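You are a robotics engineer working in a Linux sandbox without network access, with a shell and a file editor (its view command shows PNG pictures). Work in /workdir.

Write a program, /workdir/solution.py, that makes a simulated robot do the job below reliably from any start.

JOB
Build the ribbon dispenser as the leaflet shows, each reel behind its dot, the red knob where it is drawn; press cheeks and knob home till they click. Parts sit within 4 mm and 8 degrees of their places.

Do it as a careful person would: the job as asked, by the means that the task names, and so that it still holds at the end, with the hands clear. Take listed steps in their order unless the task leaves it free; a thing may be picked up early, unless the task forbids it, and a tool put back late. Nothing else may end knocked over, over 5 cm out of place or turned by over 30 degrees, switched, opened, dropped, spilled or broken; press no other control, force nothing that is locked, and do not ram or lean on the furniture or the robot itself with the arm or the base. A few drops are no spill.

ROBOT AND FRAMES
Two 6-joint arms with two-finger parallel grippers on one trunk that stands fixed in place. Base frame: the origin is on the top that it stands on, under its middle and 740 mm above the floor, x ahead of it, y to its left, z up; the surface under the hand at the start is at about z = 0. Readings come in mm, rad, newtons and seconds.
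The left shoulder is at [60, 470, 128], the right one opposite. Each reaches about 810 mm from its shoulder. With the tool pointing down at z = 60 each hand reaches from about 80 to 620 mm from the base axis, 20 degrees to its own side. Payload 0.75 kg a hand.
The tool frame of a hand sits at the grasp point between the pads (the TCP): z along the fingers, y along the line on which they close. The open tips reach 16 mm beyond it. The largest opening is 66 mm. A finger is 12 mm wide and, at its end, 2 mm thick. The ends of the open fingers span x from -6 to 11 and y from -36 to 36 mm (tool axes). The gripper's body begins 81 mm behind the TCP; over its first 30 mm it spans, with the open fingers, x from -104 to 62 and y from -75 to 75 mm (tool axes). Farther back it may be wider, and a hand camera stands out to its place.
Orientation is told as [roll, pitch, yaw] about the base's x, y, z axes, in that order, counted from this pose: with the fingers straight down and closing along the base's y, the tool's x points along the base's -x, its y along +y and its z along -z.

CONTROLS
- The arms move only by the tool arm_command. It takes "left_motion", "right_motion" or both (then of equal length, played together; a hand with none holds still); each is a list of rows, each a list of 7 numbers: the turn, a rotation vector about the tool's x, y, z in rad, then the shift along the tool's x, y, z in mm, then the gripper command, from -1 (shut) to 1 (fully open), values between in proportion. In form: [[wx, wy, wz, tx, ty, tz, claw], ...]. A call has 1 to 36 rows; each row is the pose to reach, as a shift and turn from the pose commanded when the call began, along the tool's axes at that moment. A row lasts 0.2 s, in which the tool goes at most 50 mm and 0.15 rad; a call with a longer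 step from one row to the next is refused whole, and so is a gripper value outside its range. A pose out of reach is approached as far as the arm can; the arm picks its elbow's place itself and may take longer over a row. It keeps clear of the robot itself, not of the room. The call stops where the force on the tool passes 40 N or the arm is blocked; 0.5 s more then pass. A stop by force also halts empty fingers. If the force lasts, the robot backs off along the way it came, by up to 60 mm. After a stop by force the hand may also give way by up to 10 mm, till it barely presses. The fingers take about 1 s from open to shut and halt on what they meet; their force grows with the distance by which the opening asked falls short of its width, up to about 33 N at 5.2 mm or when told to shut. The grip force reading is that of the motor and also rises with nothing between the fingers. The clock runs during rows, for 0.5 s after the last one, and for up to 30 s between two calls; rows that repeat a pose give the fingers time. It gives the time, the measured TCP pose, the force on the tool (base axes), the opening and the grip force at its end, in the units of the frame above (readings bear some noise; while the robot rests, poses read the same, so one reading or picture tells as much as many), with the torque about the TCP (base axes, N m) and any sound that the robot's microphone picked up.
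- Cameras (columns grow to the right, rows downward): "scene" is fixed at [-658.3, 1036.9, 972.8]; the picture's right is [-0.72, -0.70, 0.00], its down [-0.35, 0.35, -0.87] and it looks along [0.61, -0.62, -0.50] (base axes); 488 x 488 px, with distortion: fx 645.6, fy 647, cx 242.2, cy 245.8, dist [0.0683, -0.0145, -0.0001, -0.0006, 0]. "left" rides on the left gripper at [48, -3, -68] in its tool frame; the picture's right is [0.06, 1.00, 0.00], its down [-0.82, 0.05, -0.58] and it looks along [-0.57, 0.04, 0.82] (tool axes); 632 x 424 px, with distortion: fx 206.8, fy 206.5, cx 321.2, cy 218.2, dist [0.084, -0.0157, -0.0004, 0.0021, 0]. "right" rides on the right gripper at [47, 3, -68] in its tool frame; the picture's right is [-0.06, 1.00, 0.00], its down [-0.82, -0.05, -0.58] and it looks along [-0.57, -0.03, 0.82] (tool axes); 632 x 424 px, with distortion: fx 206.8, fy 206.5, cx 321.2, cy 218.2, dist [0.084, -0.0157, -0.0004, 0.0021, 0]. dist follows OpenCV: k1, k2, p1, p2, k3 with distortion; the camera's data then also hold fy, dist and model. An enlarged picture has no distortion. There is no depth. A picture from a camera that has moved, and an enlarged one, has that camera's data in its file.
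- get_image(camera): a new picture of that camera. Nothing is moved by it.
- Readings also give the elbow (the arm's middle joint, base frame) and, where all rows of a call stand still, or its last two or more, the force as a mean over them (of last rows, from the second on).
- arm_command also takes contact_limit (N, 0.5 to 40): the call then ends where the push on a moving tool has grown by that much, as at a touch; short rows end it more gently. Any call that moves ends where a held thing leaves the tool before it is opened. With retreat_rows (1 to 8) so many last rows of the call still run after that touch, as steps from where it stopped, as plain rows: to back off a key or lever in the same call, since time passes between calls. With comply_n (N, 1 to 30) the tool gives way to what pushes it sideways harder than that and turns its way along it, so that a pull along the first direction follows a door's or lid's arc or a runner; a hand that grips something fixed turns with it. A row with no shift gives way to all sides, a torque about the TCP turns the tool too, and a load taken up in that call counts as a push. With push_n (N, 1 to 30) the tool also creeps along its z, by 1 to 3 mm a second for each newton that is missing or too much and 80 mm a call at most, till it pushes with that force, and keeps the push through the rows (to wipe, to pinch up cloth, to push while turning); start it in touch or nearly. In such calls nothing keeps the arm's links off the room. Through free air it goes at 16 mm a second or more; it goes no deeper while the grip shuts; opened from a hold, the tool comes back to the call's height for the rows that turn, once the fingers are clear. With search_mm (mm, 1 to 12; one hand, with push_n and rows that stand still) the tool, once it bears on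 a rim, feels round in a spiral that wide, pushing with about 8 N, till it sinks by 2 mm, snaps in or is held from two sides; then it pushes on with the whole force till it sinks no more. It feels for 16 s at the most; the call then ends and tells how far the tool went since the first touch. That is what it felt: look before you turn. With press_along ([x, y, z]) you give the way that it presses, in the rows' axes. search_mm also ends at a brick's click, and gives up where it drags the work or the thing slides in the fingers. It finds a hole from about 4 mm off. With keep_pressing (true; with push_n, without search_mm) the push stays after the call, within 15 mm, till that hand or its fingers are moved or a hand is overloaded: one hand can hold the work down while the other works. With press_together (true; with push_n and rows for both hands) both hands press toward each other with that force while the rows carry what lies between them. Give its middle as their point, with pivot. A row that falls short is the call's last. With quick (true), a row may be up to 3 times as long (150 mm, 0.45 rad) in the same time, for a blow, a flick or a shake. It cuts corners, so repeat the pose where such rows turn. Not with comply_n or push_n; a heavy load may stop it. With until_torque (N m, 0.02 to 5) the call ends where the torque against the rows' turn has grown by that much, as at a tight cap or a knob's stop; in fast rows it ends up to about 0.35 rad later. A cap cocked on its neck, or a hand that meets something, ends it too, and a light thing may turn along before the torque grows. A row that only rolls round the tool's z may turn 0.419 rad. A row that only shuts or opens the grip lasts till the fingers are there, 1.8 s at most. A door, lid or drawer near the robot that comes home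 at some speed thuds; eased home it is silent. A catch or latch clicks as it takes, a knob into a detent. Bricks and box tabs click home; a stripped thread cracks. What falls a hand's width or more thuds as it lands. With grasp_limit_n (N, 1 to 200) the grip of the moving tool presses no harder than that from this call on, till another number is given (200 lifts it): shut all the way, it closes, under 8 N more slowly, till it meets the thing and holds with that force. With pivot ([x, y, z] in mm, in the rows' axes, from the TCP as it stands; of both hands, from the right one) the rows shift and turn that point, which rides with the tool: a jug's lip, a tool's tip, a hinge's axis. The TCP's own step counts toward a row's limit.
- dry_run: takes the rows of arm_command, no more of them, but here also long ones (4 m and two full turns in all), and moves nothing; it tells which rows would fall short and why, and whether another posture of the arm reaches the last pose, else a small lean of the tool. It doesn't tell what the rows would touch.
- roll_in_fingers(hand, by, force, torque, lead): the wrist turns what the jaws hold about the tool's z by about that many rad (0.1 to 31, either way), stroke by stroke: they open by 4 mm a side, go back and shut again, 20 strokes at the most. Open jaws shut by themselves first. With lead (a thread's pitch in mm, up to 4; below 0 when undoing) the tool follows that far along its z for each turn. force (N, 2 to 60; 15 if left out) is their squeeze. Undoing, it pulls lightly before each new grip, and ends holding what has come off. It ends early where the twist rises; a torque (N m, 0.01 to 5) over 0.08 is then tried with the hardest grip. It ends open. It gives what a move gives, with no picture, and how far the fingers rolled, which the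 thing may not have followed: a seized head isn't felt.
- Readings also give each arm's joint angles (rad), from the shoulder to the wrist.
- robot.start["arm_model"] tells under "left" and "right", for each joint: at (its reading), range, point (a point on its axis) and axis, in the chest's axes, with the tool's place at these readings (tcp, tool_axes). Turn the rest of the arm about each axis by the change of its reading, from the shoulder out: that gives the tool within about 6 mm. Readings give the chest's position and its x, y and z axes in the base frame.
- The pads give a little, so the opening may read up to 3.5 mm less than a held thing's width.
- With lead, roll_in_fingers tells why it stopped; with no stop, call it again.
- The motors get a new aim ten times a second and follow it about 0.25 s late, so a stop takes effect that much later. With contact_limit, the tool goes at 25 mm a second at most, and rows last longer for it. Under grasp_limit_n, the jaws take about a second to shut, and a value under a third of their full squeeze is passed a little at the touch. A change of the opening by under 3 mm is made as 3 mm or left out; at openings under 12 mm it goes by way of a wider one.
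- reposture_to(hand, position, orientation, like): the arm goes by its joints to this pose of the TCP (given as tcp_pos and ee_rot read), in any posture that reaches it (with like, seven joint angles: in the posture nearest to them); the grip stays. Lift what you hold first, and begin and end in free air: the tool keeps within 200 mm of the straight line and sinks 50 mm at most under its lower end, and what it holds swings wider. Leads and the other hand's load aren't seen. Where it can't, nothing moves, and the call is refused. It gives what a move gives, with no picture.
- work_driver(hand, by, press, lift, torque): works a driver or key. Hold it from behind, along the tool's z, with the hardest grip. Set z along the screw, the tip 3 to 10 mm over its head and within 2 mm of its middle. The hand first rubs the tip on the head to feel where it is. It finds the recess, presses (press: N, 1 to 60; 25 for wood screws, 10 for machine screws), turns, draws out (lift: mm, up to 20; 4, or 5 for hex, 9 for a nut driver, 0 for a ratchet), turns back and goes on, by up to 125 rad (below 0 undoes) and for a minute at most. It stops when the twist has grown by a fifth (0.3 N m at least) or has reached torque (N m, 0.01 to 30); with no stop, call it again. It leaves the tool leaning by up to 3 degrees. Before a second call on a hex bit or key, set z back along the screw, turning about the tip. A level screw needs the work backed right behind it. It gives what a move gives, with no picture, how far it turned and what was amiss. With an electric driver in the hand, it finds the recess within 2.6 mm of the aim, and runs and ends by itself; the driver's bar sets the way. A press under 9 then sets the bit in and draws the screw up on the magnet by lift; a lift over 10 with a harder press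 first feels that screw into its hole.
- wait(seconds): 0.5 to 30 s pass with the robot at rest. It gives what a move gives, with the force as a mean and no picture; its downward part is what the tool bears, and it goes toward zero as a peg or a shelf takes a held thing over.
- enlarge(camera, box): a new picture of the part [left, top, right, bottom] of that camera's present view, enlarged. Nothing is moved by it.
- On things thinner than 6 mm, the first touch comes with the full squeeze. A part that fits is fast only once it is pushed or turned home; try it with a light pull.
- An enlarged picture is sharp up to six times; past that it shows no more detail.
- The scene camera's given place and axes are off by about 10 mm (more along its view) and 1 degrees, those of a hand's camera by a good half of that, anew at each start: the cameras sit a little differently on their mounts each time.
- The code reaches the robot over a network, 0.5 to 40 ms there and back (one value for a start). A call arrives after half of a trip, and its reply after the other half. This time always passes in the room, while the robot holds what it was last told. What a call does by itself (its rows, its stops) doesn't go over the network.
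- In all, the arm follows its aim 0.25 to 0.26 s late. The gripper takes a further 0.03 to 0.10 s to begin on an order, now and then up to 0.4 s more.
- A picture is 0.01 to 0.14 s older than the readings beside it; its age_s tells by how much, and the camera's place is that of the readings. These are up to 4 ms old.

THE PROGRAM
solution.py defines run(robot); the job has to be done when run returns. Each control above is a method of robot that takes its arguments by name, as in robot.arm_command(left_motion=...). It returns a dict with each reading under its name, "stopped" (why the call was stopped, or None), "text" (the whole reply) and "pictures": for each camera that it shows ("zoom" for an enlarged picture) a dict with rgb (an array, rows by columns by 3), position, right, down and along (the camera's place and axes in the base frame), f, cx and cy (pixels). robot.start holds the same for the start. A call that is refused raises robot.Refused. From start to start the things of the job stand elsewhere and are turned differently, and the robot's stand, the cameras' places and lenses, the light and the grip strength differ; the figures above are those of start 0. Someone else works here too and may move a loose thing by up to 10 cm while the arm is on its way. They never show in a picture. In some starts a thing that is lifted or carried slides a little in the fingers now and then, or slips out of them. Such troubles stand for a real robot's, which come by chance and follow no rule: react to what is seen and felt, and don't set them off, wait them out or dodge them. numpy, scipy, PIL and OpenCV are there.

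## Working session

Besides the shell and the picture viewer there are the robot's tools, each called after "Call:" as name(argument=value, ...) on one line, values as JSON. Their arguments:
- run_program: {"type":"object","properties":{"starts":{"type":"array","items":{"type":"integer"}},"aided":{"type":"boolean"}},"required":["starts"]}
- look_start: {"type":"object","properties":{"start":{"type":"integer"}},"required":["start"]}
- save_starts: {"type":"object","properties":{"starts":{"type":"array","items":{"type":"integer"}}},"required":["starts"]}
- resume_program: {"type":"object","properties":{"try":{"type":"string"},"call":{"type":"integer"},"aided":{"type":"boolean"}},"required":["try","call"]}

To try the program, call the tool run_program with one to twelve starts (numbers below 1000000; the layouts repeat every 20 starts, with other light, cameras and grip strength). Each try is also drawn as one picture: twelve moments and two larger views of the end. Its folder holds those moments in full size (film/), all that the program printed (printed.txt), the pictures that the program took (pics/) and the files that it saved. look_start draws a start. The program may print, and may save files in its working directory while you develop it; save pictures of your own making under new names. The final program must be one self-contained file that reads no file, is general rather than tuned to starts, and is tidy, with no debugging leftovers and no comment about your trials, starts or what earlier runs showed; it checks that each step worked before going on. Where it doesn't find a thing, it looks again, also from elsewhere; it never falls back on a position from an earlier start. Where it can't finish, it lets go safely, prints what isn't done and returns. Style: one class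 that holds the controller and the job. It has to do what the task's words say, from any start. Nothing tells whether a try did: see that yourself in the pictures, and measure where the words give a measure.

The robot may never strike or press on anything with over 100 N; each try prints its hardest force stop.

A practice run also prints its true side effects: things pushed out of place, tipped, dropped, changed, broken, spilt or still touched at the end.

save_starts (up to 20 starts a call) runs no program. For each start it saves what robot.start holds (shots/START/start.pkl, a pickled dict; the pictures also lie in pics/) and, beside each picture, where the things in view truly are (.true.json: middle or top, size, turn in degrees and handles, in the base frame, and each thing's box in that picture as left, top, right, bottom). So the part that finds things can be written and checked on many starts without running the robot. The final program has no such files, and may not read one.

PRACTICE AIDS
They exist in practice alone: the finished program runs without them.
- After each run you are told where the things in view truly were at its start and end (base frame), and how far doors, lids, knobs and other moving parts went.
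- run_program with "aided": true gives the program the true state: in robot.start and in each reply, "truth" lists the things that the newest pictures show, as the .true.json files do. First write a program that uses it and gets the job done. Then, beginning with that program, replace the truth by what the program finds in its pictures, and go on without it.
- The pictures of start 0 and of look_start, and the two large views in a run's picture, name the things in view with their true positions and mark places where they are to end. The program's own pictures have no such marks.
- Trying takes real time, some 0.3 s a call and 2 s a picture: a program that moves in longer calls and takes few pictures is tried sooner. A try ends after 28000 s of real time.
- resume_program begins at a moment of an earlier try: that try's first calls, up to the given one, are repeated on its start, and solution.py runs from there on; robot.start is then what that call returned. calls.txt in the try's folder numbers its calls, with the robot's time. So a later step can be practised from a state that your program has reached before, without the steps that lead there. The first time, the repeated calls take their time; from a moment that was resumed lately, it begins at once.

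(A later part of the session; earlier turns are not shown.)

```bash
cd /workdir/dev; cat ctl.py
```

```text
from grips import *
#<<
# ---------------------------------------------------------------- the robot and the job

SIGHT = unit([-0.14, 0, 1])                               # the clearest line of sight, in tool axes
HAND_POINTS = np.array([(x, y, z) for x in (-35, 15, 62) for y in range(-75, 76, 25) for z in (-81, -111)]
                       + [(x, y, z) for x, z in ((-104, -100), (-104, -150), (-70, -90), (58, -62), (38, -62))
                          for y in (-25, 0, 25)], float)
STIFFNESS = np.array([100.0, 280, 280, 60, 80, 20])       # of the joints, N m / rad
CARRY_HEIGHT, OPEN, TURNING_X = 140.0, 66.0, 212.0
MOST_SETBACKS = 12


class Setback(Exception):
    """A step did not go as it should."""


def new_part(name, form, tint, seat):
    """A part: its seat on the base, its pose T while it lies loose and known, where to look for it first,
    the bar that its likeness has to pass, whether it has been taken, is on its seat and has yet to click,
    the grips that failed on it, and by how much (mm) the fingers may brush what lies next to it."""
    return Record(name=name, form=form, tint=tint, seat=seat, T=None, taken=False, placed=False, failed=[],
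                  near=np.array([420.0, -210 if form is REEL else 130, 0]), bar=0.72 if form is CHEEK else 0.6,
                  unclicked=form is CHEEK or form is KNOB, brush=0.0)


def on_axle(x):
    return frame((x, MIDLINE, SLOT_FLOOR + HOLE_HEIGHT), turn(EY * 90 * DEG))


def read_pose(reply, name):
    return frame(reply[name + '_tcp_pos'], tool_axes(*reply[name + '_ee_rot'][::-1]))


class Dispenser:
    """Drives both arms and builds the ribbon dispenser."""

    def __init__(self, robot):
        self.robot = robot
        start = robot.start
        chest = frame(start['chest position'], np.array(start['chest axes']).T)
        self.arms = []
        for name, side in (('left', 1), ('right', -1)):
            chain, read = arm_chain(start['arm_model'][name], chest), read_pose(start, name)
            mount = inv(read) @ camera_pose(start['pictures'][name])
            self.arms.append(Record(name=name, side=side, chain=chain, true=chain, errors=np.zeros(18), aim=read,
                                    bias=np.zeros(6), adrift=False, opening=OPEN, mount=mount, lens=mount, held=None,
                                    wide=make_view(start['pictures'][name], None)))
        self.left, self.right = self.arms
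        self.sightings, self.rests, self.surveys, self.clicks = [], [], 0, 0
        self.base = self.station = None
        self.limits = []
        self.cheeks = [new_part(end + ' cheek', CHEEK, 'brown', frame((x, MIDLINE, SLOT_FLOOR)))
                       for end, x in (('pink', -SLOT_X), ('purple', SLOT_X))]
        self.reels = [new_part(colour + ' reel', REEL, colour, on_axle(x)) for colour, x in zip(COLOURS, POCKET_X)]
        self.rod = new_part('rod', ROD, 'bright beech', on_axle(-SLOT_X - 5))
        self.knob = new_part('knob', KNOB, 'red', on_axle(SLOT_X + 6))
        self.parts = self.cheeks + self.reels + [self.rod, self.knob]
        self.note(start)

    # ------------------------------------------------------------ moving

    def note(self, reply):
        for arm in self.arms:
            angles = np.array(reply[arm.name + '_joint angles'])[JOINTS]
            arm.q = joints_for(arm.chain, read_pose(reply, arm.name), angles, bounded=False)[0]
            arm.width = reply[arm.name + '_width']
            arm.force = np.array(reply[arm.name + '_ft_force'], float)
        heard = reply['text'].partition('heard')[2].partition('\n')[0]
        self.clicks += 'snap' in heard or 'click' in heard
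        for cheek in self.cheeks:
            cheek.unclicked |= 'pop' in heard
        self.reply = reply

    def hand(self, arm):
        return forward(arm.true, arm.q)[0]

    def play(self, *courses, **options):
        """Plays (arm, joint aims) courses of equal length. Returns whether they ran to their end."""
        for first in range(0, len(courses[0][1]), 36):
            motions = {}
            for arm, course in courses:
                back, rows = inv(arm.aim), []
                for q in course[first:first + 36]:
                    arm.aim = forward(arm.chain, q)[0]
                    step = back @ arm.aim
                    rows.append([*turn_of(step).tolist(), *step[:3, 3].tolist(), arm.opening / 33 - 1])
                motions[arm.name + '_motion'] = rows
            try:
                self.note(self.robot.arm_command(**motions, **options))
                stopped = self.reply['stopped'] or 'out of reach' in self.reply['text']
            except self.robot.Refused:
                stopped = True
            if stopped or 'push_n' in options:
                for arm, _ in courses:
                    arm.aim, arm.goal, arm.adrift = read_pose(self.reply, arm.name), np.zeros(6), True
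            if 'left the tool' in (self.reply['stopped'] or ''):
                raise Setback('a part has slipped from the fingers')
            if stopped:
                return False
        return True

    def follow(self, arm, path, rest=2, **options):
        """Leads the arm along joint angles, aiming past each by most of the joints' friction."""
        self.reset_aim(arm)
        reach = np.linalg.norm((forward(arm.true, path[-1])[0][:3, 3] - arm.true.points[0])[:2])
        friction = np.array([3.0, 0.02 * reach, 5.0, 0.5, 0.0, 3.5]) / 1000
        course, sense, turned = [], np.zeros(6), arm.q.copy()
        for q in path:
            moved = np.abs(q - turned) > 8e-4
            sense, turned = np.where(moved, np.sign(q - turned), sense), np.where(moved, q, turned)
            course.append(q + arm.bias + friction * sense)
        arm.goal = path[-1]
        return self.play((arm, self.spaced(arm, course + [course[-1]] * rest + [path[-1] + arm.bias])), **options)

    def spaced(self, arm, course):
        """The course, with aims put in where a step would be too long for a row."""
        aims, here = [self.aimed(arm)], arm.aim
        for q in course:
            last, here = here, forward(arm.chain, q)[0]
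            step = twist_between(last, here)
            count = 1 + int(max(np.linalg.norm(step[:3]) / 0.135, np.linalg.norm(step[3:]) / 45))
            aims += list(np.linspace(aims[-1], q, count + 1)[1:])
        return aims[1:]

    def aimed(self, arm):
        return joints_for(arm.chain, arm.aim, arm.q, bounded=False)[0]

    def path(self, arm, q0, q1, step):
        """Joint angles that take the tool along a straight line, step mm a row, easing in and out."""
        a, b = forward(arm.true, q0)[0], forward(arm.true, q1)[0]
        length = max(np.linalg.norm(b[:3, 3] - a[:3, 3]), 330 * np.abs(q1 - q0).max(),
                     330 * np.linalg.norm(twist_between(a, b)[:3]))
        count = int(np.ceil(1.3 * length / step + 0.01))
        t = np.arange(1, count + 1) / count
        path = []
        for share in 0.55 * t + 0.45 * t * t * (3 - 2 * t):
            q = q0 + share * (q1 - q0)
            T = frame(a[:3, 3] + share * (b[:3, 3] - a[:3, 3]), forward(arm.true, q)[0][:3, :3])
            path.append(joints_for(arm.true, T, q)[0])
        return path[:-1] + [q1]

    def move(self, arm, *poses, step=20.0, **options):
        """Moves the tool straight to each pose in turn, in the posture that it has."""
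        path = [arm.q]
        for T in poses:
            path += self.path(arm, path[-1], joints_for(arm.true, T, path[-1])[0], step)
        return self.follow(arm, path[1:], **options)

    def travel(self, arm, T, height=CARRY_HEIGHT):
        """Moves the tool up, across and down to a pose."""
        here, goal = self.hand(arm), posture_for(arm.true, T)[0]
        stops = [goal]
        if np.linalg.norm((T - here)[:2, 3]) > 30 or np.abs(goal - arm.q).max() > 0.4:
            stops = [self.raised(arm, arm.q, height), self.raised(arm, goal, height), goal]
        path = [arm.q]
        for q in stops:
            if np.abs(q - path[-1]).max() > 1e-3 or q is goal:
                path += self.path(arm, path[-1], q, 28.0)
        if not self.follow(arm, path[1:]):
            raise Setback('the %s arm was stopped on its way' % arm.name)

    def raised(self, arm, q, height):
        """Joint angles with the tool lifted to a height, and drawn in as far as that needs."""
        T = forward(arm.true, q)[0]
        if T[2, 3] >= height:
            return q
        inward = unit((arm.true.points[0] - T[:3, 3]) * [1, 1, 0])
        for back in range(0, 90, 10):
            lifted, miss = joints_for(arm.true, shifted(T, (height - T[2, 3]) * EZ + back * inward), q)
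            if miss < 1:
                break
        return lifted

    def settle(self, arm, T, within=1.2, tries=6):
        """Corrects the aim till the readings put the tool at a pose. Returns the miss that is left."""
        goal, bias = joints_for(arm.true, T, arm.q)[0], arm.bias
        for _ in range(tries):
            if np.abs(arm.goal - goal).max() < 1e-3:
                arm.bias = np.clip(arm.bias + 0.6 * np.clip(goal - arm.q, -0.015, 0.015), -0.04, 0.04)
            if self.miss(arm, T) < within:
                break
            self.follow(arm, self.path(arm, arm.q, goal, 10.0))
        if self.miss(arm, T) > 5:
            arm.bias = bias
        return self.miss(arm, T)

    def creep(self, arm, T):
        """Moves the tool to a pose nearby, and corrects the next aim by what it has missed."""
        went = self.move(arm, T, step=6)
        if went:
            arm.bias = np.clip(arm.bias + 0.55 * np.clip(arm.goal - arm.q, -0.008, 0.008), -0.05, 0.05)
        return went

    def miss(self, arm, T):
        return float(np.linalg.norm(twist_between(self.hand(arm), T) * [60, 60, 60, 1, 1, 1]))

    def still(self, arm, rows):
        return arm, [self.aimed(arm)] * rows

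    def open_to(self, arm, opening, **options):
        arm.opening = float(opening)
        self.play(self.still(arm, 2), **options)

    def along(self, arm, way):
        """A true direction, as the arm's own controls count it in its tool's axes."""
        ahead = joints_for(arm.true, shifted(self.hand(arm), 5 * way), arm.q, bounded=False)[0]
        return unit((inv(forward(arm.chain, arm.q)[0]) @ forward(arm.chain, ahead)[0])[:3, 3]).tolist()

    def retreat(self, arm, shift):
        """Shifts the aim straight, from wherever it is."""
        length = np.linalg.norm(shift)
        way, count = np.array(self.along(arm, unit(shift))), int(length / 8) + 1
        rows = [[0, 0, 0, *(way * length * min(1, (i + 1) / count)).tolist(), arm.opening / 33 - 1]
                for i in range(count + 1)]
        self.note(self.robot.arm_command(**{arm.name + '_motion': rows}))
        arm.aim, arm.goal, arm.adrift = read_pose(self.reply, arm.name), np.zeros(6), True

    def reset_aim(self, arm):
        """Makes the commanded pose known again, if a call has shifted it."""
        if arm.adrift:
            aim = forward(arm.chain, arm.q + arm.bias)[0]
            angles = Rotation.from_matrix(aim[:3, :3] @ tool_axes()).as_euler('xyz')
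            try:
                self.note(self.robot.reposture_to(hand=arm.name, position=aim[:3, 3].tolist(), orientation=angles.tolist(),
                                                  like=list(self.reply[arm.name + '_joint angles'])))
            except self.robot.Refused:
                return
            arm.aim, arm.adrift = aim, False

    def give(self, arm, force):
        """How far (mm) the tool gives way to a force."""
        J = forward(arm.true, arm.q)[1][3:]
        return J @ (J.T @ force / 1000 / STIFFNESS)

    def lean(self, *pushes):
        """For each (arm, pose, force) the aim goes to the pose and on by what makes that force."""
        courses = []
        for arm, T, force in pushes:
            goal = joints_for(arm.true, T, arm.q)[0]
            torque = forward(arm.true, goal)[1][3:].T @ force / 1000
            first = self.aimed(arm)
            last = goal + arm.bias + torque / STIFFNESS
            courses.append((arm, [first + share * (last - first) for share in (0.25, 0.5, 0.75, 1, 1, 1)]))
            arm.goal = np.zeros(6)
        return self.play(*courses)

    def room(self, arm, q):
        """How far (mm) the arm is from meeting the robot's own body."""
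        T = forward(arm.chain, q)[0]
        wrist = apply(T, -200 * EZ)
        forearm = wrist + 150 * unit((arm.chain.points[0] - wrist) * [1, 1, 0])
        return min(np.hypot(*apply(T, HAND_POINTS)[:, :2].T).min() - 85, np.hypot(*wrist[:2]) - 178,
                   np.hypot(*forearm[:2]) - 150, np.hypot(wrist[0], wrist[2] - 128) - 178)

    def strain(self, arm, T, floor=12.0):
        """How awkward a tool pose is for an arm: 0 if easy, infinite if it is not to be had."""
        q, miss = posture_for(arm.true, T)
        room = self.room(arm, q)
        if miss > 0.5 or room < 0 or apply(T, HAND_POINTS)[:, 2].min() < floor:
            return np.inf
        return (max(0.0, 1.0 - q[2]) * 3 + max(0.0, 0.6 - abs(q[4])) * 4 + max(0.0, q[4] - 1.6) * 4
                + max(0.0, abs(q[5]) - 2.5) * 3 + max(0.0, 25 - room) / 15)

    def park(self, arm):
        T = frame((230, arm.side * 400, 210), tool_axes(0, -10 * DEG))
        if np.linalg.norm((T - self.hand(arm))[:3, 3]) > 40:
            self.travel(arm, T)

    def other(self, arm):
        return self.right if arm is self.left else self.left

    # ------------------------------------------------------------ seeing

    def look(self, arm, points=None, margin=12.0):
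        """A picture from the hand's camera, enlarged to the given points and a margin (mm) round them."""
        if points is None:
            picture = self.robot.get_image(camera=arm.name)['pictures'][arm.name]
        else:
            wide = arm.wide
            wide.camera = body(None, self.hand(arm) @ arm.lens)
            around = np.reshape(points, (-1, 1, 3)) + margin * np.vstack([np.eye(3), -np.eye(3)])
            uv = np.clip(project(wide, around.reshape(-1, 3)), 0, wide.size)
            half = wide.size / 2 * np.clip((np.ptp(uv, axis=0) / wide.size).max(), 1 / 6, 0.98)
            middle = np.clip((uv.min(0) + uv.max(0)) / 2, half, wide.size - half)
            box = np.r_[middle - half, middle + half].tolist()
            picture = self.robot.enlarge(camera=arm.name, box=box)['pictures']['zoom']
        arm.q = joints_for(arm.chain, camera_pose(picture) @ inv(arm.mount), arm.q, bounded=False)[0]
        hand = body(None, self.hand(arm))
        view = make_view(picture, body(None, arm.lens, parent=hand))
        view.arm, view.q, view.hand, view.fingers = arm, arm.q, hand, fingers(FINGER, arm.width, hand)
        return view

    def viewpoint(self, arm, target, distance, axes):
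        """The tool pose with these axes from which the camera sees a point well."""
        return frame(np.asarray(target, float) - axes @ (arm.lens[:3, 3] + distance * SIGHT), axes)

    def outward(self, arm, target, swing=0.0, pitch=0.0, roll=0.0):
        """Tool axes that face from the arm's shoulder to a point, swung, pitched and rolled (degrees)."""
        yaw = heading(np.asarray(target) - arm.true.points[0])
        return turn(EZ * yaw) @ turn(EY * -pitch * DEG + EX * roll * DEG) @ tool_axes(swing * DEG)

    def locate_lens(self, arm):
        """Finds where the camera truly sits on the hand, from the open fingers in its picture."""
        for _ in range(2):
            view = self.look(arm, apply(self.hand(arm), [(0, y, z) for y in (-40, 40) for z in (20, -15)]), 8)
            view.camera = body(None, np.eye(4), 0.6 * DEG, (6, 6, 12), parent=body(None, arm.mount))
            pair = fingers(FINGER_OUTLINE, arm.width, None)
            search(view, pair, view.camera, grid(None, None, None, (15, 1.5), (15, 1.5), (40, 2.5)))
            fit([view], pair, blurs=(2, 1, 0.5, 0.25))
            if min(finger.match for finger in pair) < 0.7:
                return False
            arm.lens = world(view.camera)
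            if min(finger.seen for finger in pair) > 54:
                break
        return True

    def views_of_base(self, arm):
        return sum(s.arm is arm for s in self.sightings)

    def base_points(self):
        return apply(self.base, [(x, y, DECK) for x in (-120, 120) for y in (-48, 48)])

    def fitted(self, base, but=None):
        return [body(part.form, base @ part.seat) for part in self.parts if part.placed and part is not but]

    def in_hands(self):
        return [body(arm.held.part.form, self.hand(arm) @ arm.held.T) for arm in self.arms if arm.held]

    def sight_base(self, arm, wide=False, held=False):
        """Looks for the base from where the arm is. Unless the hand holds it, the sighting also teaches
        the arm's errors."""
        count = self.views_of_base(arm)
        slack = (5.0, 3.0, 2.0)[count] * DEG if count < 3 else 0.6 * DEG
        view = self.look(arm, None if wide or self.base is None else self.base_points(), 10 + 500 * slack)
        for guess in [self.base] * (count >= 3) + base_guesses(view)[:3]:
            hiding = view.fingers + self.fitted(guess) + self.in_hands()
            base = track_base(view, guess, hiding) if guess is self.base else fit_base(view, guess, hiding, slack)
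            if base.match > 0.66 and base.seen > 150 or guess is self.base and base.match > 0.75 and base.seen > 50:
                break
        else:
            return False
        if held:
            self.base = base.T
            return True
        if not self.rests or self.rests[-1] is None:
            self.rests[-1:] = [level(base.T)]
        elif apart(base.T, self.rests[-1]) > 3 + 600 * slack:
            self.rests.append(level(base.T))
        relative = inv(view.hand.T) @ base.T
        weight = np.linalg.inv(base.cov + np.diag(np.r_[[0.1 * DEG] * 3, [0.4] * 3] ** 2))
        self.sightings.append(Record(arm=arm, q=view.q, relative=relative, weight=weight,
                                     rest=len(self.rests) - 1, tried=False))
        calibrate(self.arms, self.sightings, self.rests)
        self.base = forward(arm.true, view.q)[0] @ relative
        return True

    def base_touched(self):
        if self.rests[-1] is not None:
            self.rests.append(None)

    def find_base(self, arm=None):
        """Finds the base: where it was, and else all over the table."""
        if self.base is not None:
            arm = arm or min(self.arms, key=lambda a: np.linalg.norm((self.hand(a) - self.base)[:2, 3]))
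            if np.linalg.norm((self.hand(arm) - self.base)[:2, 3]) < 150 and self.sight_base(arm):
                return arm
            self.park(self.other(arm))
            for pitch, swing in ((10, 0), (25, 40), (25, -40), (40, 0)):
                T = self.viewpoint(arm, self.base[:3, 3], 290, self.outward(arm, self.base[:3, 3], swing, pitch))
                if self.strain(arm, T) < np.inf:
                    self.travel(arm, T)
                    if self.sight_base(arm) or self.sight_base(arm, wide=True):
                        return arm
        for x, y, swing in ((250, 60, 0), (250, 220, 0), (300, 60, 50), (220, 100, -50), (380, 200, 0)):
            for arm in self.arms[::-1]:
                target = (x, arm.side * y, 0)
                T = self.viewpoint(arm, target, 350, self.outward(arm, target, swing * arm.side, 15))
                if self.strain(arm, T) < np.inf and not arm.held:
                    self.park(self.other(arm))
                    self.travel(arm, T)
                    if self.sight_base(arm, wide=True):
                        return arm
        raise Setback('the base is not to be seen')

    def learn_arm(self, arm, wanted=6):
        """Looks at the base from several sides, to learn how far the arm is from its readings."""
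        self.park(self.other(arm))
        for distance, swing, pitch, roll in ((270, 0, 15, 0), (250, 60, 15, 15), (220, 90, 0, -15), (250, -60, 15, -15),
                                             (220, -90, 5, 15), (230, 0, 38, 0), (280, 30, 30, 20), (280, -30, 30, -20),
                                             (300, 70, 35, 0), (300, -70, 35, 0), (330, 0, 45, 0)):
            if self.views_of_base(arm) >= wanted:
                break
            middle = self.base[:3, 3] + DECK * EZ
            T = self.viewpoint(arm, middle, distance, self.outward(arm, middle, swing, pitch, roll))
            if self.strain(arm, T) < np.inf:
                self.travel(arm, T)
                if not self.sight_base(arm):
                    self.sight_base(arm, wide=True)

    def get_ready(self):
        for arm in sorted(self.arms, key=lambda a: -a.side * self.hand(a)[1, 3]):
            self.park(arm)
        for arm in self.arms:
            for yaw, x in ((0, 300), (-50, 260), (40, 300), (-90, 240)):
                self.travel(arm, frame((x, arm.side * 330, 190), tool_axes(arm.side * yaw * DEG)))
                if self.locate_lens(arm):
                    break
        self.learn_arm(self.find_base())
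        self.learn_arm(self.right)

    # ------------------------------------------------------------ the base

    def off_station(self):
        return apart(self.base, self.station)

    def shift_base(self):
        """Brings the base to the station. It is too heavy for a hand to carry, so it stays on the table."""
        for _ in range(6):
            self.find_base()
            if self.off_station() < 15:
                return
            yaw, y = heading(self.base[:3, 0]), np.clip(self.base[1, 3], -40, 0)
            here, plans = level(self.base), []
            ends = [self.station, flat(TURNING_X, y, 0, heading(self.station[:3, 0])), flat(TURNING_X + 10, y, 0, yaw)]
            for arm in self.arms:
                for hold in base_grips(self.reels[0].placed):
                    first = self.strain(arm, here @ hold.T)
                    plans += [(hold.cost + 3 * i + max(first, self.strain(arm, end @ hold.T)), arm, hold, end)
                              for i, end in enumerate(ends) if first < np.inf and apart(end, here) > 15]
            cost, arm, hold, end = min(plans + [(np.inf,) * 4], key=lambda plan: plan[0])
            if cost == np.inf:
                raise Setback('the base is out of reach')
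            self.learn_arm(arm)
            if self.grip_base(arm, hold):
                self.slide_base(arm, hold, end)
            self.open_to(arm, OPEN)
            self.move(arm, self.hover(arm, self.hand(arm), 70))
        raise Setback('the base could not be put in its place')

    def grip_base(self, arm, hold):
        """Takes the base by its rails. Returns whether it has stayed where it was and is in the fingers."""
        arm.opening, before = OPEN, self.base
        self.travel(arm, self.hover(arm, self.base @ hold.T, 70))
        for height in (45, 14, 14):
            if not self.sight_base(arm) or apart(self.base, before) > 20:
                return False
            self.settle(arm, self.hover(arm, self.base @ hold.T, height), 1.2 if height < 20 else 5.0, 3)
        self.move(arm, self.base @ hold.T, step=8)
        self.settle(arm, self.base @ hold.T, 1.0, 3)
        self.base_touched()
        self.open_to(arm, 0)
        return -4 < arm.width - hold.width < 2.5

    def slide_base(self, arm, hold, end):
        """Slides the base to a pose, turning it where there is room. It trails the hand, which goes on by
        what the camera shows to be missing."""
        here, aim = level(self.base), end
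        stops = [posture_for(arm.true, end @ hold.T)[0]]
        if abs(wrap(heading(end[:3, 0]) - heading(here[:3, 0]))) > 20 * DEG:
            stops[:0] = [joints_for(arm.true, shifted(T, (TURNING_X - T[0, 3]) * EX) @ hold.T, q)[0]
                         for T, q in ((here, arm.q), (end, stops[0]))]
        path = [arm.q]
        for q in stops:
            path += self.path(arm, path[-1], q, 14)
        self.base, went = end, self.follow(arm, path[1:])
        for _ in range(4):
            seen = self.sight_base(arm, wide=True, held=True)
            log('slid', seen, tw(end, self.base), tw(aim @ hold.T, self.hand(arm)), arm.width, arm.force, self.reply[arm.name + '_moment'])
            if not went or not seen or not 5 < apart(end, self.base) < 90:
                break
            aim = nudged(aim, 0.9 * twist_between(level(self.base), end))
            went = self.move(arm, aim @ hold.T, step=8)
        if seen and apart(self.base @ hold.T, self.hand(arm)) < 90:
            self.move(arm, level(self.base) @ hold.T, step=8)

    def hover(self, arm, T, height):
        """A pose so much above T, drawn in as far as the arm needs."""
        q = self.raised(arm, posture_for(arm.true, T)[0], T[2, 3] + height)
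        return forward(arm.true, q)[0]
```

```bash
cd /workdir/dev; sed -n 1,420p job.py
```

```text
#<<
    # ------------------------------------------------------------ finding the parts

    def surroundings(self, but=None):
        """The base and all parts whose places are known."""
        return ([body(BASE, self.base)] + self.fitted(self.base, but)
                + [body(part.form, part.T) for part in self.parts if part.T is not None and part is not but])

    def spot(self, arm, parts, thorough):
        """Looks for parts from where the arm is."""
        wide = self.look(arm)
        for part in parts:
            known = self.surroundings()
            if part.form is ROD:
                self.spot_rod(arm, wide, known)
                continue
            best = Record(likeness=part.bar, T=None)
            for seed in seeds(wide, part, [thing for thing in known if thing.form is CHEEK], self.base, thorough):
                if best.likeness > 0.75 or hidden(seed[None], eye_of(wide), wide.fingers)[0]:
                    continue
                view = self.look(arm, seed, 50)
                for askew in (False, True)[:1 + thorough]:
                    thing = locate(view, part, seed, view.fingers + known, askew)
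                    thing.likeness -= 0.06 * askew + 0.003 * max(0, 110 - thing.seen) * (part.form is CHEEK)
                    log('spot', part.name, askew, round(thing.likeness, 2), thing.seen, ps(thing.T))
                    if all(map(in_work_area, apply(thing.T, part.form.edges[::9, :3]) - 5 * EX)):
                        best = max(best, thing, key=lambda t: t.likeness)
                    if best.likeness > 0.75:
                        break
            part.T = best.T
        for part in parts:
            if part.T is not None and self.on_seat(part, inv(self.base) @ part.T):
                part.T, part.placed = None, True

    def rod_guesses(self, arm, wide, known):
        """Rough fits of the rod, each with the view that it was made in."""
        if self.rod.taken:
            yield locate_threaded_rod(wide, self.base @ self.rod.seat, wide.fingers + known), wide
        for patch in sorted(wood_patches(wide), key=lambda patch: np.linalg.norm(patch.T[:3, 3] - self.rod.near))[:3]:
            view = self.look(arm, patch.rim, 30)
            for guess in locate_rod(view, self.rod, patch, view.fingers + known)[:3]:
                yield guess, view

    def spot_rod(self, arm, wide, known):
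        best = Record(likeness=0.55, T=None)
        for guess, view in self.rod_guesses(arm, wide, known):
            near = self.look(arm, apply(guess.T, [(0, 0, -10), (0, 0, 30)]), 25)
            search(near, [guess], guess, grid(None, None, None, (12, 1), (12, 1), None), near.fingers + known, 1.0)
            thing = refine([near, view], self.rod, guess.T, near.fingers + known, 1.5 * DEG, 4.0)
            log('spot rod', round(thing.likeness, 2), ps(thing.T))
            best = max(best, thing, key=lambda t: t.likeness)
            if best.likeness > 0.8:
                break
        self.rod.T = best.T

    def survey(self, parts, enough=1):
        """Looks for parts from one lookout after another, the nearest to where they should be first, till
        enough of them are found."""
        near, taken = parts[0].near, any(part.taken for part in parts)
        spots = [(arm, np.array([x, arm.side * y, 10.0])) for arm in self.arms
                 for x, y in ((430, 210 - 80 * (arm is self.left)), (300, 60), (400, 40), (280, 250), (400, 380),
                              (170, 180), (250, 450))]
        lookouts = [(arm, target, 0) for arm, target in sorted(spots, key=lambda spot: np.linalg.norm((spot[1] - near)[:2]))]
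        if taken:
            arms = sorted(self.arms, key=lambda arm: -arm.side * near[1])
            lookouts[:0] = [(arm, near * [1, 1, 0], swing) for swing in (0, 70, -70) for arm in arms][self.surveys % 3:][:3]
        for count, (arm, target, swing) in enumerate(lookouts):
            missing = [part for part in parts if part.T is None and not part.placed]
            if len(parts) - len(missing) >= enough:
                return
            for axes in (tool_axes(swing * DEG, -15 * DEG), self.outward(arm, target, swing, 25),
                         self.outward(arm, target, swing)):
                T = self.viewpoint(arm, target, 320, axes)
                if self.strain(arm, T) < np.inf and not arm.held:
                    self.park(self.other(arm))
                    arm.opening = OPEN
                    self.travel(arm, T)
                    self.surveys += 1
                    self.spot(arm, missing, taken or count > 1)
                    break

    def resight(self, arm, part):
        """Looks again at a loose part, which has to be about where it was."""
        view = self.look(arm, apply(part.T, part.form.edges[::5, :3]), 16)
        others, best = view.fingers + self.surroundings(part), Record(merit=0.6, T=None)
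        for twists in (grid(None, None, None, (8, 1), (8, 1), None),
                       grid(None, None, (9 * DEG, 3 * DEG), (13.5, 1.5), (13.5, 1.5), (9, 3))):
            thing = body(part.form, part.T)
            search(view, [thing], thing, twists, others, 1.0)
            thing = refine([view], part, thing.T, others, np.array([1.5, 1.5, 3]) * DEG, (4, 4, 3), (1.2, 0.7, 0.35))
            log('resight', round(thing.merit, 2), tw(part.T, thing.T))
            best = max(best, thing, key=lambda t: t.merit)
            if best.merit > 0.8:
                break
        part.near, part.T = part.T[:3, 3], best.T
        if part.T is None:
            raise Setback('the %s is not where it was' % part.name)

    # ------------------------------------------------------------ planning

    def access(self, arm, part, T, hold, others):
        """The easiest way to have the hand at a hold of a part that is at T: its cost, and the
        part's pose as that hold counts it."""
        outline = np.vstack([finger_points(min(hold.width + 8, OPEN)), HAND_POINTS])
        bottom = apply(T, part.form.edges[:, :3])[:, 2].min()
        bounds = self.limits + [body(SPAN, self.base)] * self.reels[0].placed
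        best = Record(cost=np.inf)
        for likeness in likenesses(part.form):
            tool = T @ likeness @ hold.T
            if tool[2, 2] > -0.4:
                continue
            points = apply(tool, outline)
            if points[:, 2].min() < bottom or (points[:, 0] - 0.33 * points[:, 2]).max() > LEAFLET_X:
                continue
            room = min(clearance(points, others), clearance(points[-len(HAND_POINTS):], bounds))
            if room > 1 - part.brush * (T is part.T):
                failures = sum(np.linalg.norm(twist_between(tool, old) * [40, 40, 40, 1, 1, 1]) < 12 for old in part.failed)
                cost = (self.strain(arm, tool) + 2 * (1 + tool[2, 2]) + max(0.0, 4 - room) / 2
                        + 0.3 * max(0.0, tool[0, 0]) + 2 * failures)
                if cost < best.cost:
                    cost += 2 * (self.strain(arm, self.backed(tool, 45)) == np.inf)
                    best = min(best, Record(cost=cost, T=T @ likeness), key=lambda way: way.cost)
        return best

    def stops(self, part, others):
        """Poses in which a part may be put down on the free table round the base, each with a cost that is
        higher if the part can roll, and higher still if it would soon meet something then."""
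        y, bounds = self.station[1, 3], others + self.limits
        for place in ((322, -40), (322, 40), (240, y + 185), (240, y - 185), (150, y + 140), (150, y - 140)):
            for stance, yaws in stances(part.form)[:2]:
                for yaw in yaws[::3]:
                    T = flat(*place, 0, yaw) @ frame(apply(stance, part.form.middle) * [-1, -1, 0]) @ stance
                    points, roll = apply(T, part.form.edges[:, :3]), np.cross(T[:3, 2], EZ) * (part.form is not CHEEK)
                    if clearance(points, bounds) > 8:
                        tight = clearance(np.vstack([points + 25 * roll, points - 25 * roll]), bounds) < 8
                        yield T, np.linalg.norm(roll) * (1.5 + 2 * tight)

    def route(self, part):
        """The best arm and hold to bring a part to its seat, or else to a stop on the way there."""
        self.survey([part])
        if part.T is None:
            part.bar = 0.6
            raise Setback('the %s is not to be seen lying loose' % part.name)
        others = self.surroundings(part)

        def open_ways(T, ways):
            found = [Record(arm=w.arm, hold=w.hold, start=w.end, end=self.access(w.arm, part, T, w.hold, others),
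                            cost=w.cost) for w in ways]
            for way in found:
                way.cost += way.end.cost
            return sorted([way for way in found if way.cost < np.inf], key=lambda way: way.cost)

        ways = [Record(arm=arm, hold=hold, end=None, cost=hold.cost) for arm in self.arms for hold in grips(part.form)]
        takes, seat = open_ways(part.T, ways), self.base @ part.seat
        plans = [Record(final=True, **vars(way)) for way in open_ways(seat, takes)[:1]]
        if takes and not (plans and plans[0].cost < 7):
            fits = open_ways(seat, ways)
            for stop, risk in self.stops(part, others):
                for way in open_ways(stop, takes)[:1]:
                    way.cost += 3 + risk + min([onward.cost for onward in open_ways(stop, fits)] + [30])
                    plans.append(Record(final=False, **vars(way)))
        if not plans:
            part.near, part.T, part.brush = part.T[:3, 3], None, min(part.brush + 2, 4)
            raise Setback('the %s is out of reach' % part.name)
        return min(plans, key=lambda plan: plan.cost)

    # ------------------------------------------------------------ taking and holding

    def backed(self, T, distance):
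        return T @ frame((0, 0, -distance))

    def widest(self, part, hold):
        """The opening, with as much to spare as there is room for, at which the fingers go round a part."""
        for spare, least in ((18, 2), (14, 2), (10, 2), (6, -part.brush)):
            opening = min(hold.width + spare, OPEN)
            if clearance(apply(part.T @ hold.T, finger_points(opening)), self.surroundings(part)) > least:
                return opening
        raise Setback('there is no room for the fingers beside the %s' % part.name)

    def take(self, part, plan, lift=25.0):
        """Takes a part and lifts it clear."""
        arm, hold, part.T = plan.arm, plan.hold, plan.start.T
        part.failed.append(part.T @ hold.T)
        self.park(self.other(arm))
        arm.opening = OPEN
        self.travel(arm, self.backed(part.T @ hold.T, 75))
        self.resight(arm, part)
        arm.opening = self.widest(part, hold)
        self.move(arm, self.backed(part.T @ hold.T, 40))
        if self.settle(arm, self.backed(part.T @ hold.T, 40), 1.5, 3) > 10:
            raise Setback('the hand does not get to the %s' % part.name)
        self.resight(arm, part)
        part.taken, tool = True, part.T @ hold.T
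        if not self.move(arm, self.backed(tool, 32), tool, step=10) or self.settle(arm, tool, 1.0, 3) > 5:
            raise Setback('the fingers do not get round the %s' % part.name)
        slide = twist_between(inv(hold.T), inv(self.hand(arm)) @ part.T) * [0, 1, 0, 1, 0, 1]
        self.open_to(arm, 0)
        arm.held, part.T = Record(part=part, hold=hold, T=nudged(inv(hold.T), slide), setbacks=0), None
        self.check_grip(arm)
        if lift:
            self.move(arm, shifted(self.hand(arm), lift * EZ), step=10)
        self.check_held(arm)
        part.failed.pop()
        part.brush = 0.0

    def gripping(self, arm):
        return -4.5 < arm.width - arm.held.hold.width < 2.5

    def check_grip(self, arm):
        if not self.gripping(arm):
            raise Setback('the %s is not in the fingers' % arm.held.part.name)

    def check_held(self, arm):
        """Sees how the part sits in the fingers."""
        self.check_grip(arm)
        part = arm.held.part
        view = self.look(arm, apply(self.hand(arm) @ arm.held.T, part.form.edges[::5, :3]), 12)
        others = view.fingers + self.surroundings(part)
        spread = (np.array([1, 2, 1]) * DEG, (2, 1, 2), (1.0, 0.5, 0.25), view.hand)
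        thing = refine([view], part, arm.held.T, others, *spread)
        if thing.merit < 0.8:
            pad = body(None, np.eye(4), parent=body(None, frame(PAD_X * EX), parent=view.hand))
            slid = body(part.form, frame(-PAD_X * EX) @ arm.held.T, parent=pad)
            search(view, [slid], pad, grid(None, (21 * DEG, 1.5 * DEG), None, (10, 1), None, (12, 1)), others, 1.0)
            slid = refine([view], part, inv(view.hand.T) @ world(slid), others, *spread)
            thing = slid if slid.merit > thing.merit + 0.12 else thing
        log('held', part.name, round(thing.merit, 2), tw(arm.held.T, thing.T))
        if thing.merit > 0.55:
            arm.held.T = thing.T
        if np.linalg.norm(turn_of(arm.held.T @ arm.held.hold.T)) > 8 * DEG:
            arm.held.hold = Record(T=inv(arm.held.T), width=arm.held.hold.width)

    def let_go(self, arm, room=8.0):
        """Opens the fingers by so much and backs off. Returns where the part was left."""
        T = self.hand(arm) @ arm.held.T
        self.open_to(arm, min(arm.held.hold.width + room, OPEN))
        arm.held = None
        self.back_off(arm)
        return T

    def back_off(self, arm, distance=60.0):
        if arm.adrift:
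            self.retreat(arm, -distance * self.hand(arm)[:3, 2])
        else:
            self.move(arm, self.backed(self.hand(arm), distance))

    def set_down(self, arm, T):
        part = arm.held.part
        self.travel(arm, shifted(T @ inv(arm.held.T), 25 * EZ))
        self.check_held(arm)
        tool = T @ inv(arm.held.T)
        self.settle(arm, shifted(tool, 10 * EZ), 1.5, 4)
        self.move(arm, shifted(tool, -1.0 * EZ), step=4)
        self.let_go(arm, 16)
        part.T = T

    def holding(self, arm, T):
        """The tool's pose with its part at T in the base's frame."""
        return self.base @ T @ inv(arm.held.T)

    def held_at(self, arm):
        """The held part's pose in the base's frame."""
        return inv(self.base) @ self.hand(arm) @ arm.held.T

    def bring(self, arm, T, within=1.0):
        """Brings the held part to a pose in the base's frame, by a fresh look at both."""
        self.move(arm, self.holding(arm, T), step=12)
        self.check_held(arm)
        self.sight_base(arm)
        self.settle(arm, self.holding(arm, T), within)

    def put_aside(self, arm):
        """Puts down what the hand holds, if anything."""
        if not arm.held:
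            return
        part, hold = arm.held.part, arm.held.hold
        others = self.surroundings(part)
        ends = [(self.access(arm, part, shifted(T, 3 * EZ), hold, others), risk) for T, risk in self.stops(part, others)]
        end, _ = min(ends + [(Record(cost=np.inf), 0)], key=lambda pair: pair[0].cost + pair[1])
        if end.cost < np.inf:
            self.set_down(arm, end.T)
        else:
            self.travel(arm, frame((240, self.station[1, 3] + 190 * arm.side, 90), self.hand(arm)[:3, :3]))
            T = self.hand(arm) @ arm.held.T
            points = np.vstack([apply(T, part.form.edges[:, :3]), apply(self.hand(arm), finger_points(OPEN))])
            self.move(arm, shifted(self.hand(arm), (3 - points[:, 2].min()) * EZ), step=8)
            part.near = self.let_go(arm, 20)[:3, 3]

    def fetch(self, part, offset):
        """Takes a part and carries it near its seat. Returns the arm and the seat as its hold counts it."""
        for _ in range(4):
            arm = next((arm for arm in self.arms if arm.held and arm.held.part is part), None)
            if arm:
                end = self.access(arm, part, self.base @ part.seat, arm.held.hold, self.surroundings(part))
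                if end.cost < np.inf:
                    seat, before = inv(self.base) @ end.T, self.base
                    self.travel(arm, self.holding(arm, shifted(seat, offset)))
                    in_sight = self.sight_base(arm)
                    if not in_sight:
                        self.find_base(arm)
                    if apart(before, self.base) > 20:
                        raise Setback('the base has been moved')
                    if not in_sight:
                        self.travel(arm, self.holding(arm, shifted(seat, offset)))
                    self.check_held(arm)
                    return arm, seat
                self.put_aside(arm)
            plan = self.route(part)
            log('plan', part.name, plan.final, round(plan.cost, 2), plan.arm.name, plan.hold.width, ps(plan.start.T @ plan.hold.T), ps(plan.end.T @ plan.hold.T))
            self.take(part, plan)
            if not plan.final:
                self.set_down(plan.arm, plan.end.T)
        raise Setback('the %s cannot be brought to its place' % part.name)

    def on_seat(self, part, T):
        """Whether a pose in the base's frame is the part's seat; a cheek stands higher till it has clicked."""
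        shift = (T - part.seat)[:3, 3] - (3 * EZ if part.form is CHEEK and part.unclicked else 0)
        reach = np.array([3.5, 3.5, 6 if part.form is CHEEK and part.unclicked else 3.5])
        lean = min(np.linalg.norm(turn_of(T @ likeness @ inv(part.seat))) for likeness in likenesses(part.form))
        return np.linalg.norm(shift / reach) < 1 and lean < 8 * DEG

    def seated(self, view, part):
        """Whether a view shows the part on its seat."""
        others, base = view.fingers + self.surroundings(part), body(None, self.base)
        for raised in (0, 5) if part.form is CHEEK and part.unclicked else (0,):
            thing = refine([view], part, shifted(part.seat, raised * EZ), others, parent=base)
            log('seat', part.name, round(thing.likeness, 2), round(thing.merit, 2), tw(part.seat, thing.T))
            if thing.merit > 0.62 and self.on_seat(part, thing.T):
                return True
        return False

    def confirm(self, arm, part):
        self.sight_base(arm)
        if not self.seated(self.look(arm, apply(self.base @ part.seat, part.form.edges[::5, :3]), 14), part):
            raise Setback('the %s is not seen on its seat' % part.name)

    def inspect(self):
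        """Looks over the parts on the base. Those that are not on their seats are to be fitted again."""
        doubtful = [part for part in self.parts if part.placed]
        for swing, pitch in ((0, 25), (40, 15), (-40, 15)):
            for arm in self.arms:
                if not doubtful or arm.held:
                    continue
                seats = apply(self.base, [(part.seat[0, 3], MIDLINE, 40) for part in doubtful])
                target = (2 * min(seats, key=lambda seat: np.linalg.norm(seat - arm.true.points[0])) + seats.mean(0)) / 3
                T = self.viewpoint(arm, target, 260, self.outward(arm, target, swing, pitch))
                if self.strain(arm, T) < np.inf:
                    self.park(self.other(arm))
                    self.travel(arm, T)
                    if not self.sight_base(arm) and not self.sight_base(arm, wide=True):
                        raise Setback('the base is not where it was')
                    view = self.look(arm, apply(self.base, [(x, y, 40) for x in (-125, 125) for y in (-25, 30)]), 20)
                    doubtful = [part for part in doubtful if not self.seated(view, part)]
        for part in doubtful:
            part.placed, part.near = False, apply(self.base @ part.seat, part.form.middle)

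    # ------------------------------------------------------------ cheeks and reels

    def feel_in(self, arm, seat, spiral):
        """Presses the held part down till it finds its opening. Returns whether it is well inside."""
        self.base_touched()
        self.play(self.still(arm, 3), push_n=8, press_along=self.along(arm, -unit(self.give(arm, EZ))), search_mm=spiral)
        self.check_held(arm)
        self.sight_base(arm)
        miss = twist_between(seat, self.held_at(arm))
        log('felt', tw(seat, self.held_at(arm)), arm.force)
        depth = 9.0 if arm.held.part.form is CHEEK else 5.0
        return miss[5] < depth and np.hypot(*miss[3:5]) < 5 and abs(miss[1]) < 8 * DEG

    def fit_cheek(self, part):
        loose = [cheek for cheek in self.cheeks if not cheek.placed]
        if not any(arm.held for arm in self.arms):
            self.survey(loose)
            for cheek, T in zip(loose, sorted([c.T for c in loose], key=lambda T: np.inf if T is None else -T[1, 3])):
                cheek.T = T
        clicks = self.clicks
        for spiral in (3, 3, 4, 5):
            arm, seat = self.fetch(part, 50 * EZ)
            self.bring(arm, shifted(seat, (DECK - SLOT_FLOOR + 2) * EZ))
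            if self.feel_in(arm, seat, spiral) or self.clicks > clicks:
                break
            self.retreat(arm, 35 * EZ)
            self.check_held(arm)
        else:
            raise Setback('the %s does not go into its slot' % part.name)
        self.let_go(arm, 30)
        part.placed, part.unclicked = True, self.clicks == clicks
        self.confirm(arm, part)

    def press_cheek(self, part):
        ways = [(arm, self.base @ part.seat @ frame((0, 0, 61 + 16), tool_axes(yaw)) @ frame((-PAD_X, 0, 0)))
                for arm in self.arms for yaw in (0, np.pi)]
        arm, home = min(ways, key=lambda way: self.strain(*way) + abs(posture_for(way[0].true, way[1])[0][5]) / 10)
        home = inv(self.base) @ home
        self.park(self.other(arm))
        arm.opening = OPEN
        self.travel(arm, self.base @ shifted(home, 50 * EZ))
        self.confirm(arm, part)
        arm.opening = 12
        self.move(arm, self.base @ shifted(home, 10 * EZ))
        self.settle(arm, self.base @ shifted(home, 10 * EZ))
        clicks = self.clicks
        self.base_touched()
        self.move(arm, self.base @ shifted(home, 2 * EZ), step=3)
        for force in range(5, 70, 5):
            went = self.lean((arm, self.base @ shifted(home, 2 * EZ), -force * EZ))
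            miss = twist_between(home, inv(self.base) @ self.hand(arm))
            log('thumb', arm.name, force, tw(home, inv(self.base) @ self.hand(arm)), arm.force)
            part.unclicked = self.clicks == clicks and not (arm.force[2] > 30 and abs(miss[5]) < 1)
            if not part.unclicked or not went or miss[5] < -6 or np.hypot(*miss[3:5]) > 8:
                break
        if arm.adrift:
            self.retreat(arm, 30 * EZ)
        self.move(arm, self.base @ shifted(home, 15 * EZ))
        arm.opening = OPEN
        self.move(arm, self.base @ shifted(home, 50 * EZ))
        self.confirm(arm, part)
        if part.unclicked:
            raise Setback('the %s has not clicked' % part.name)
```

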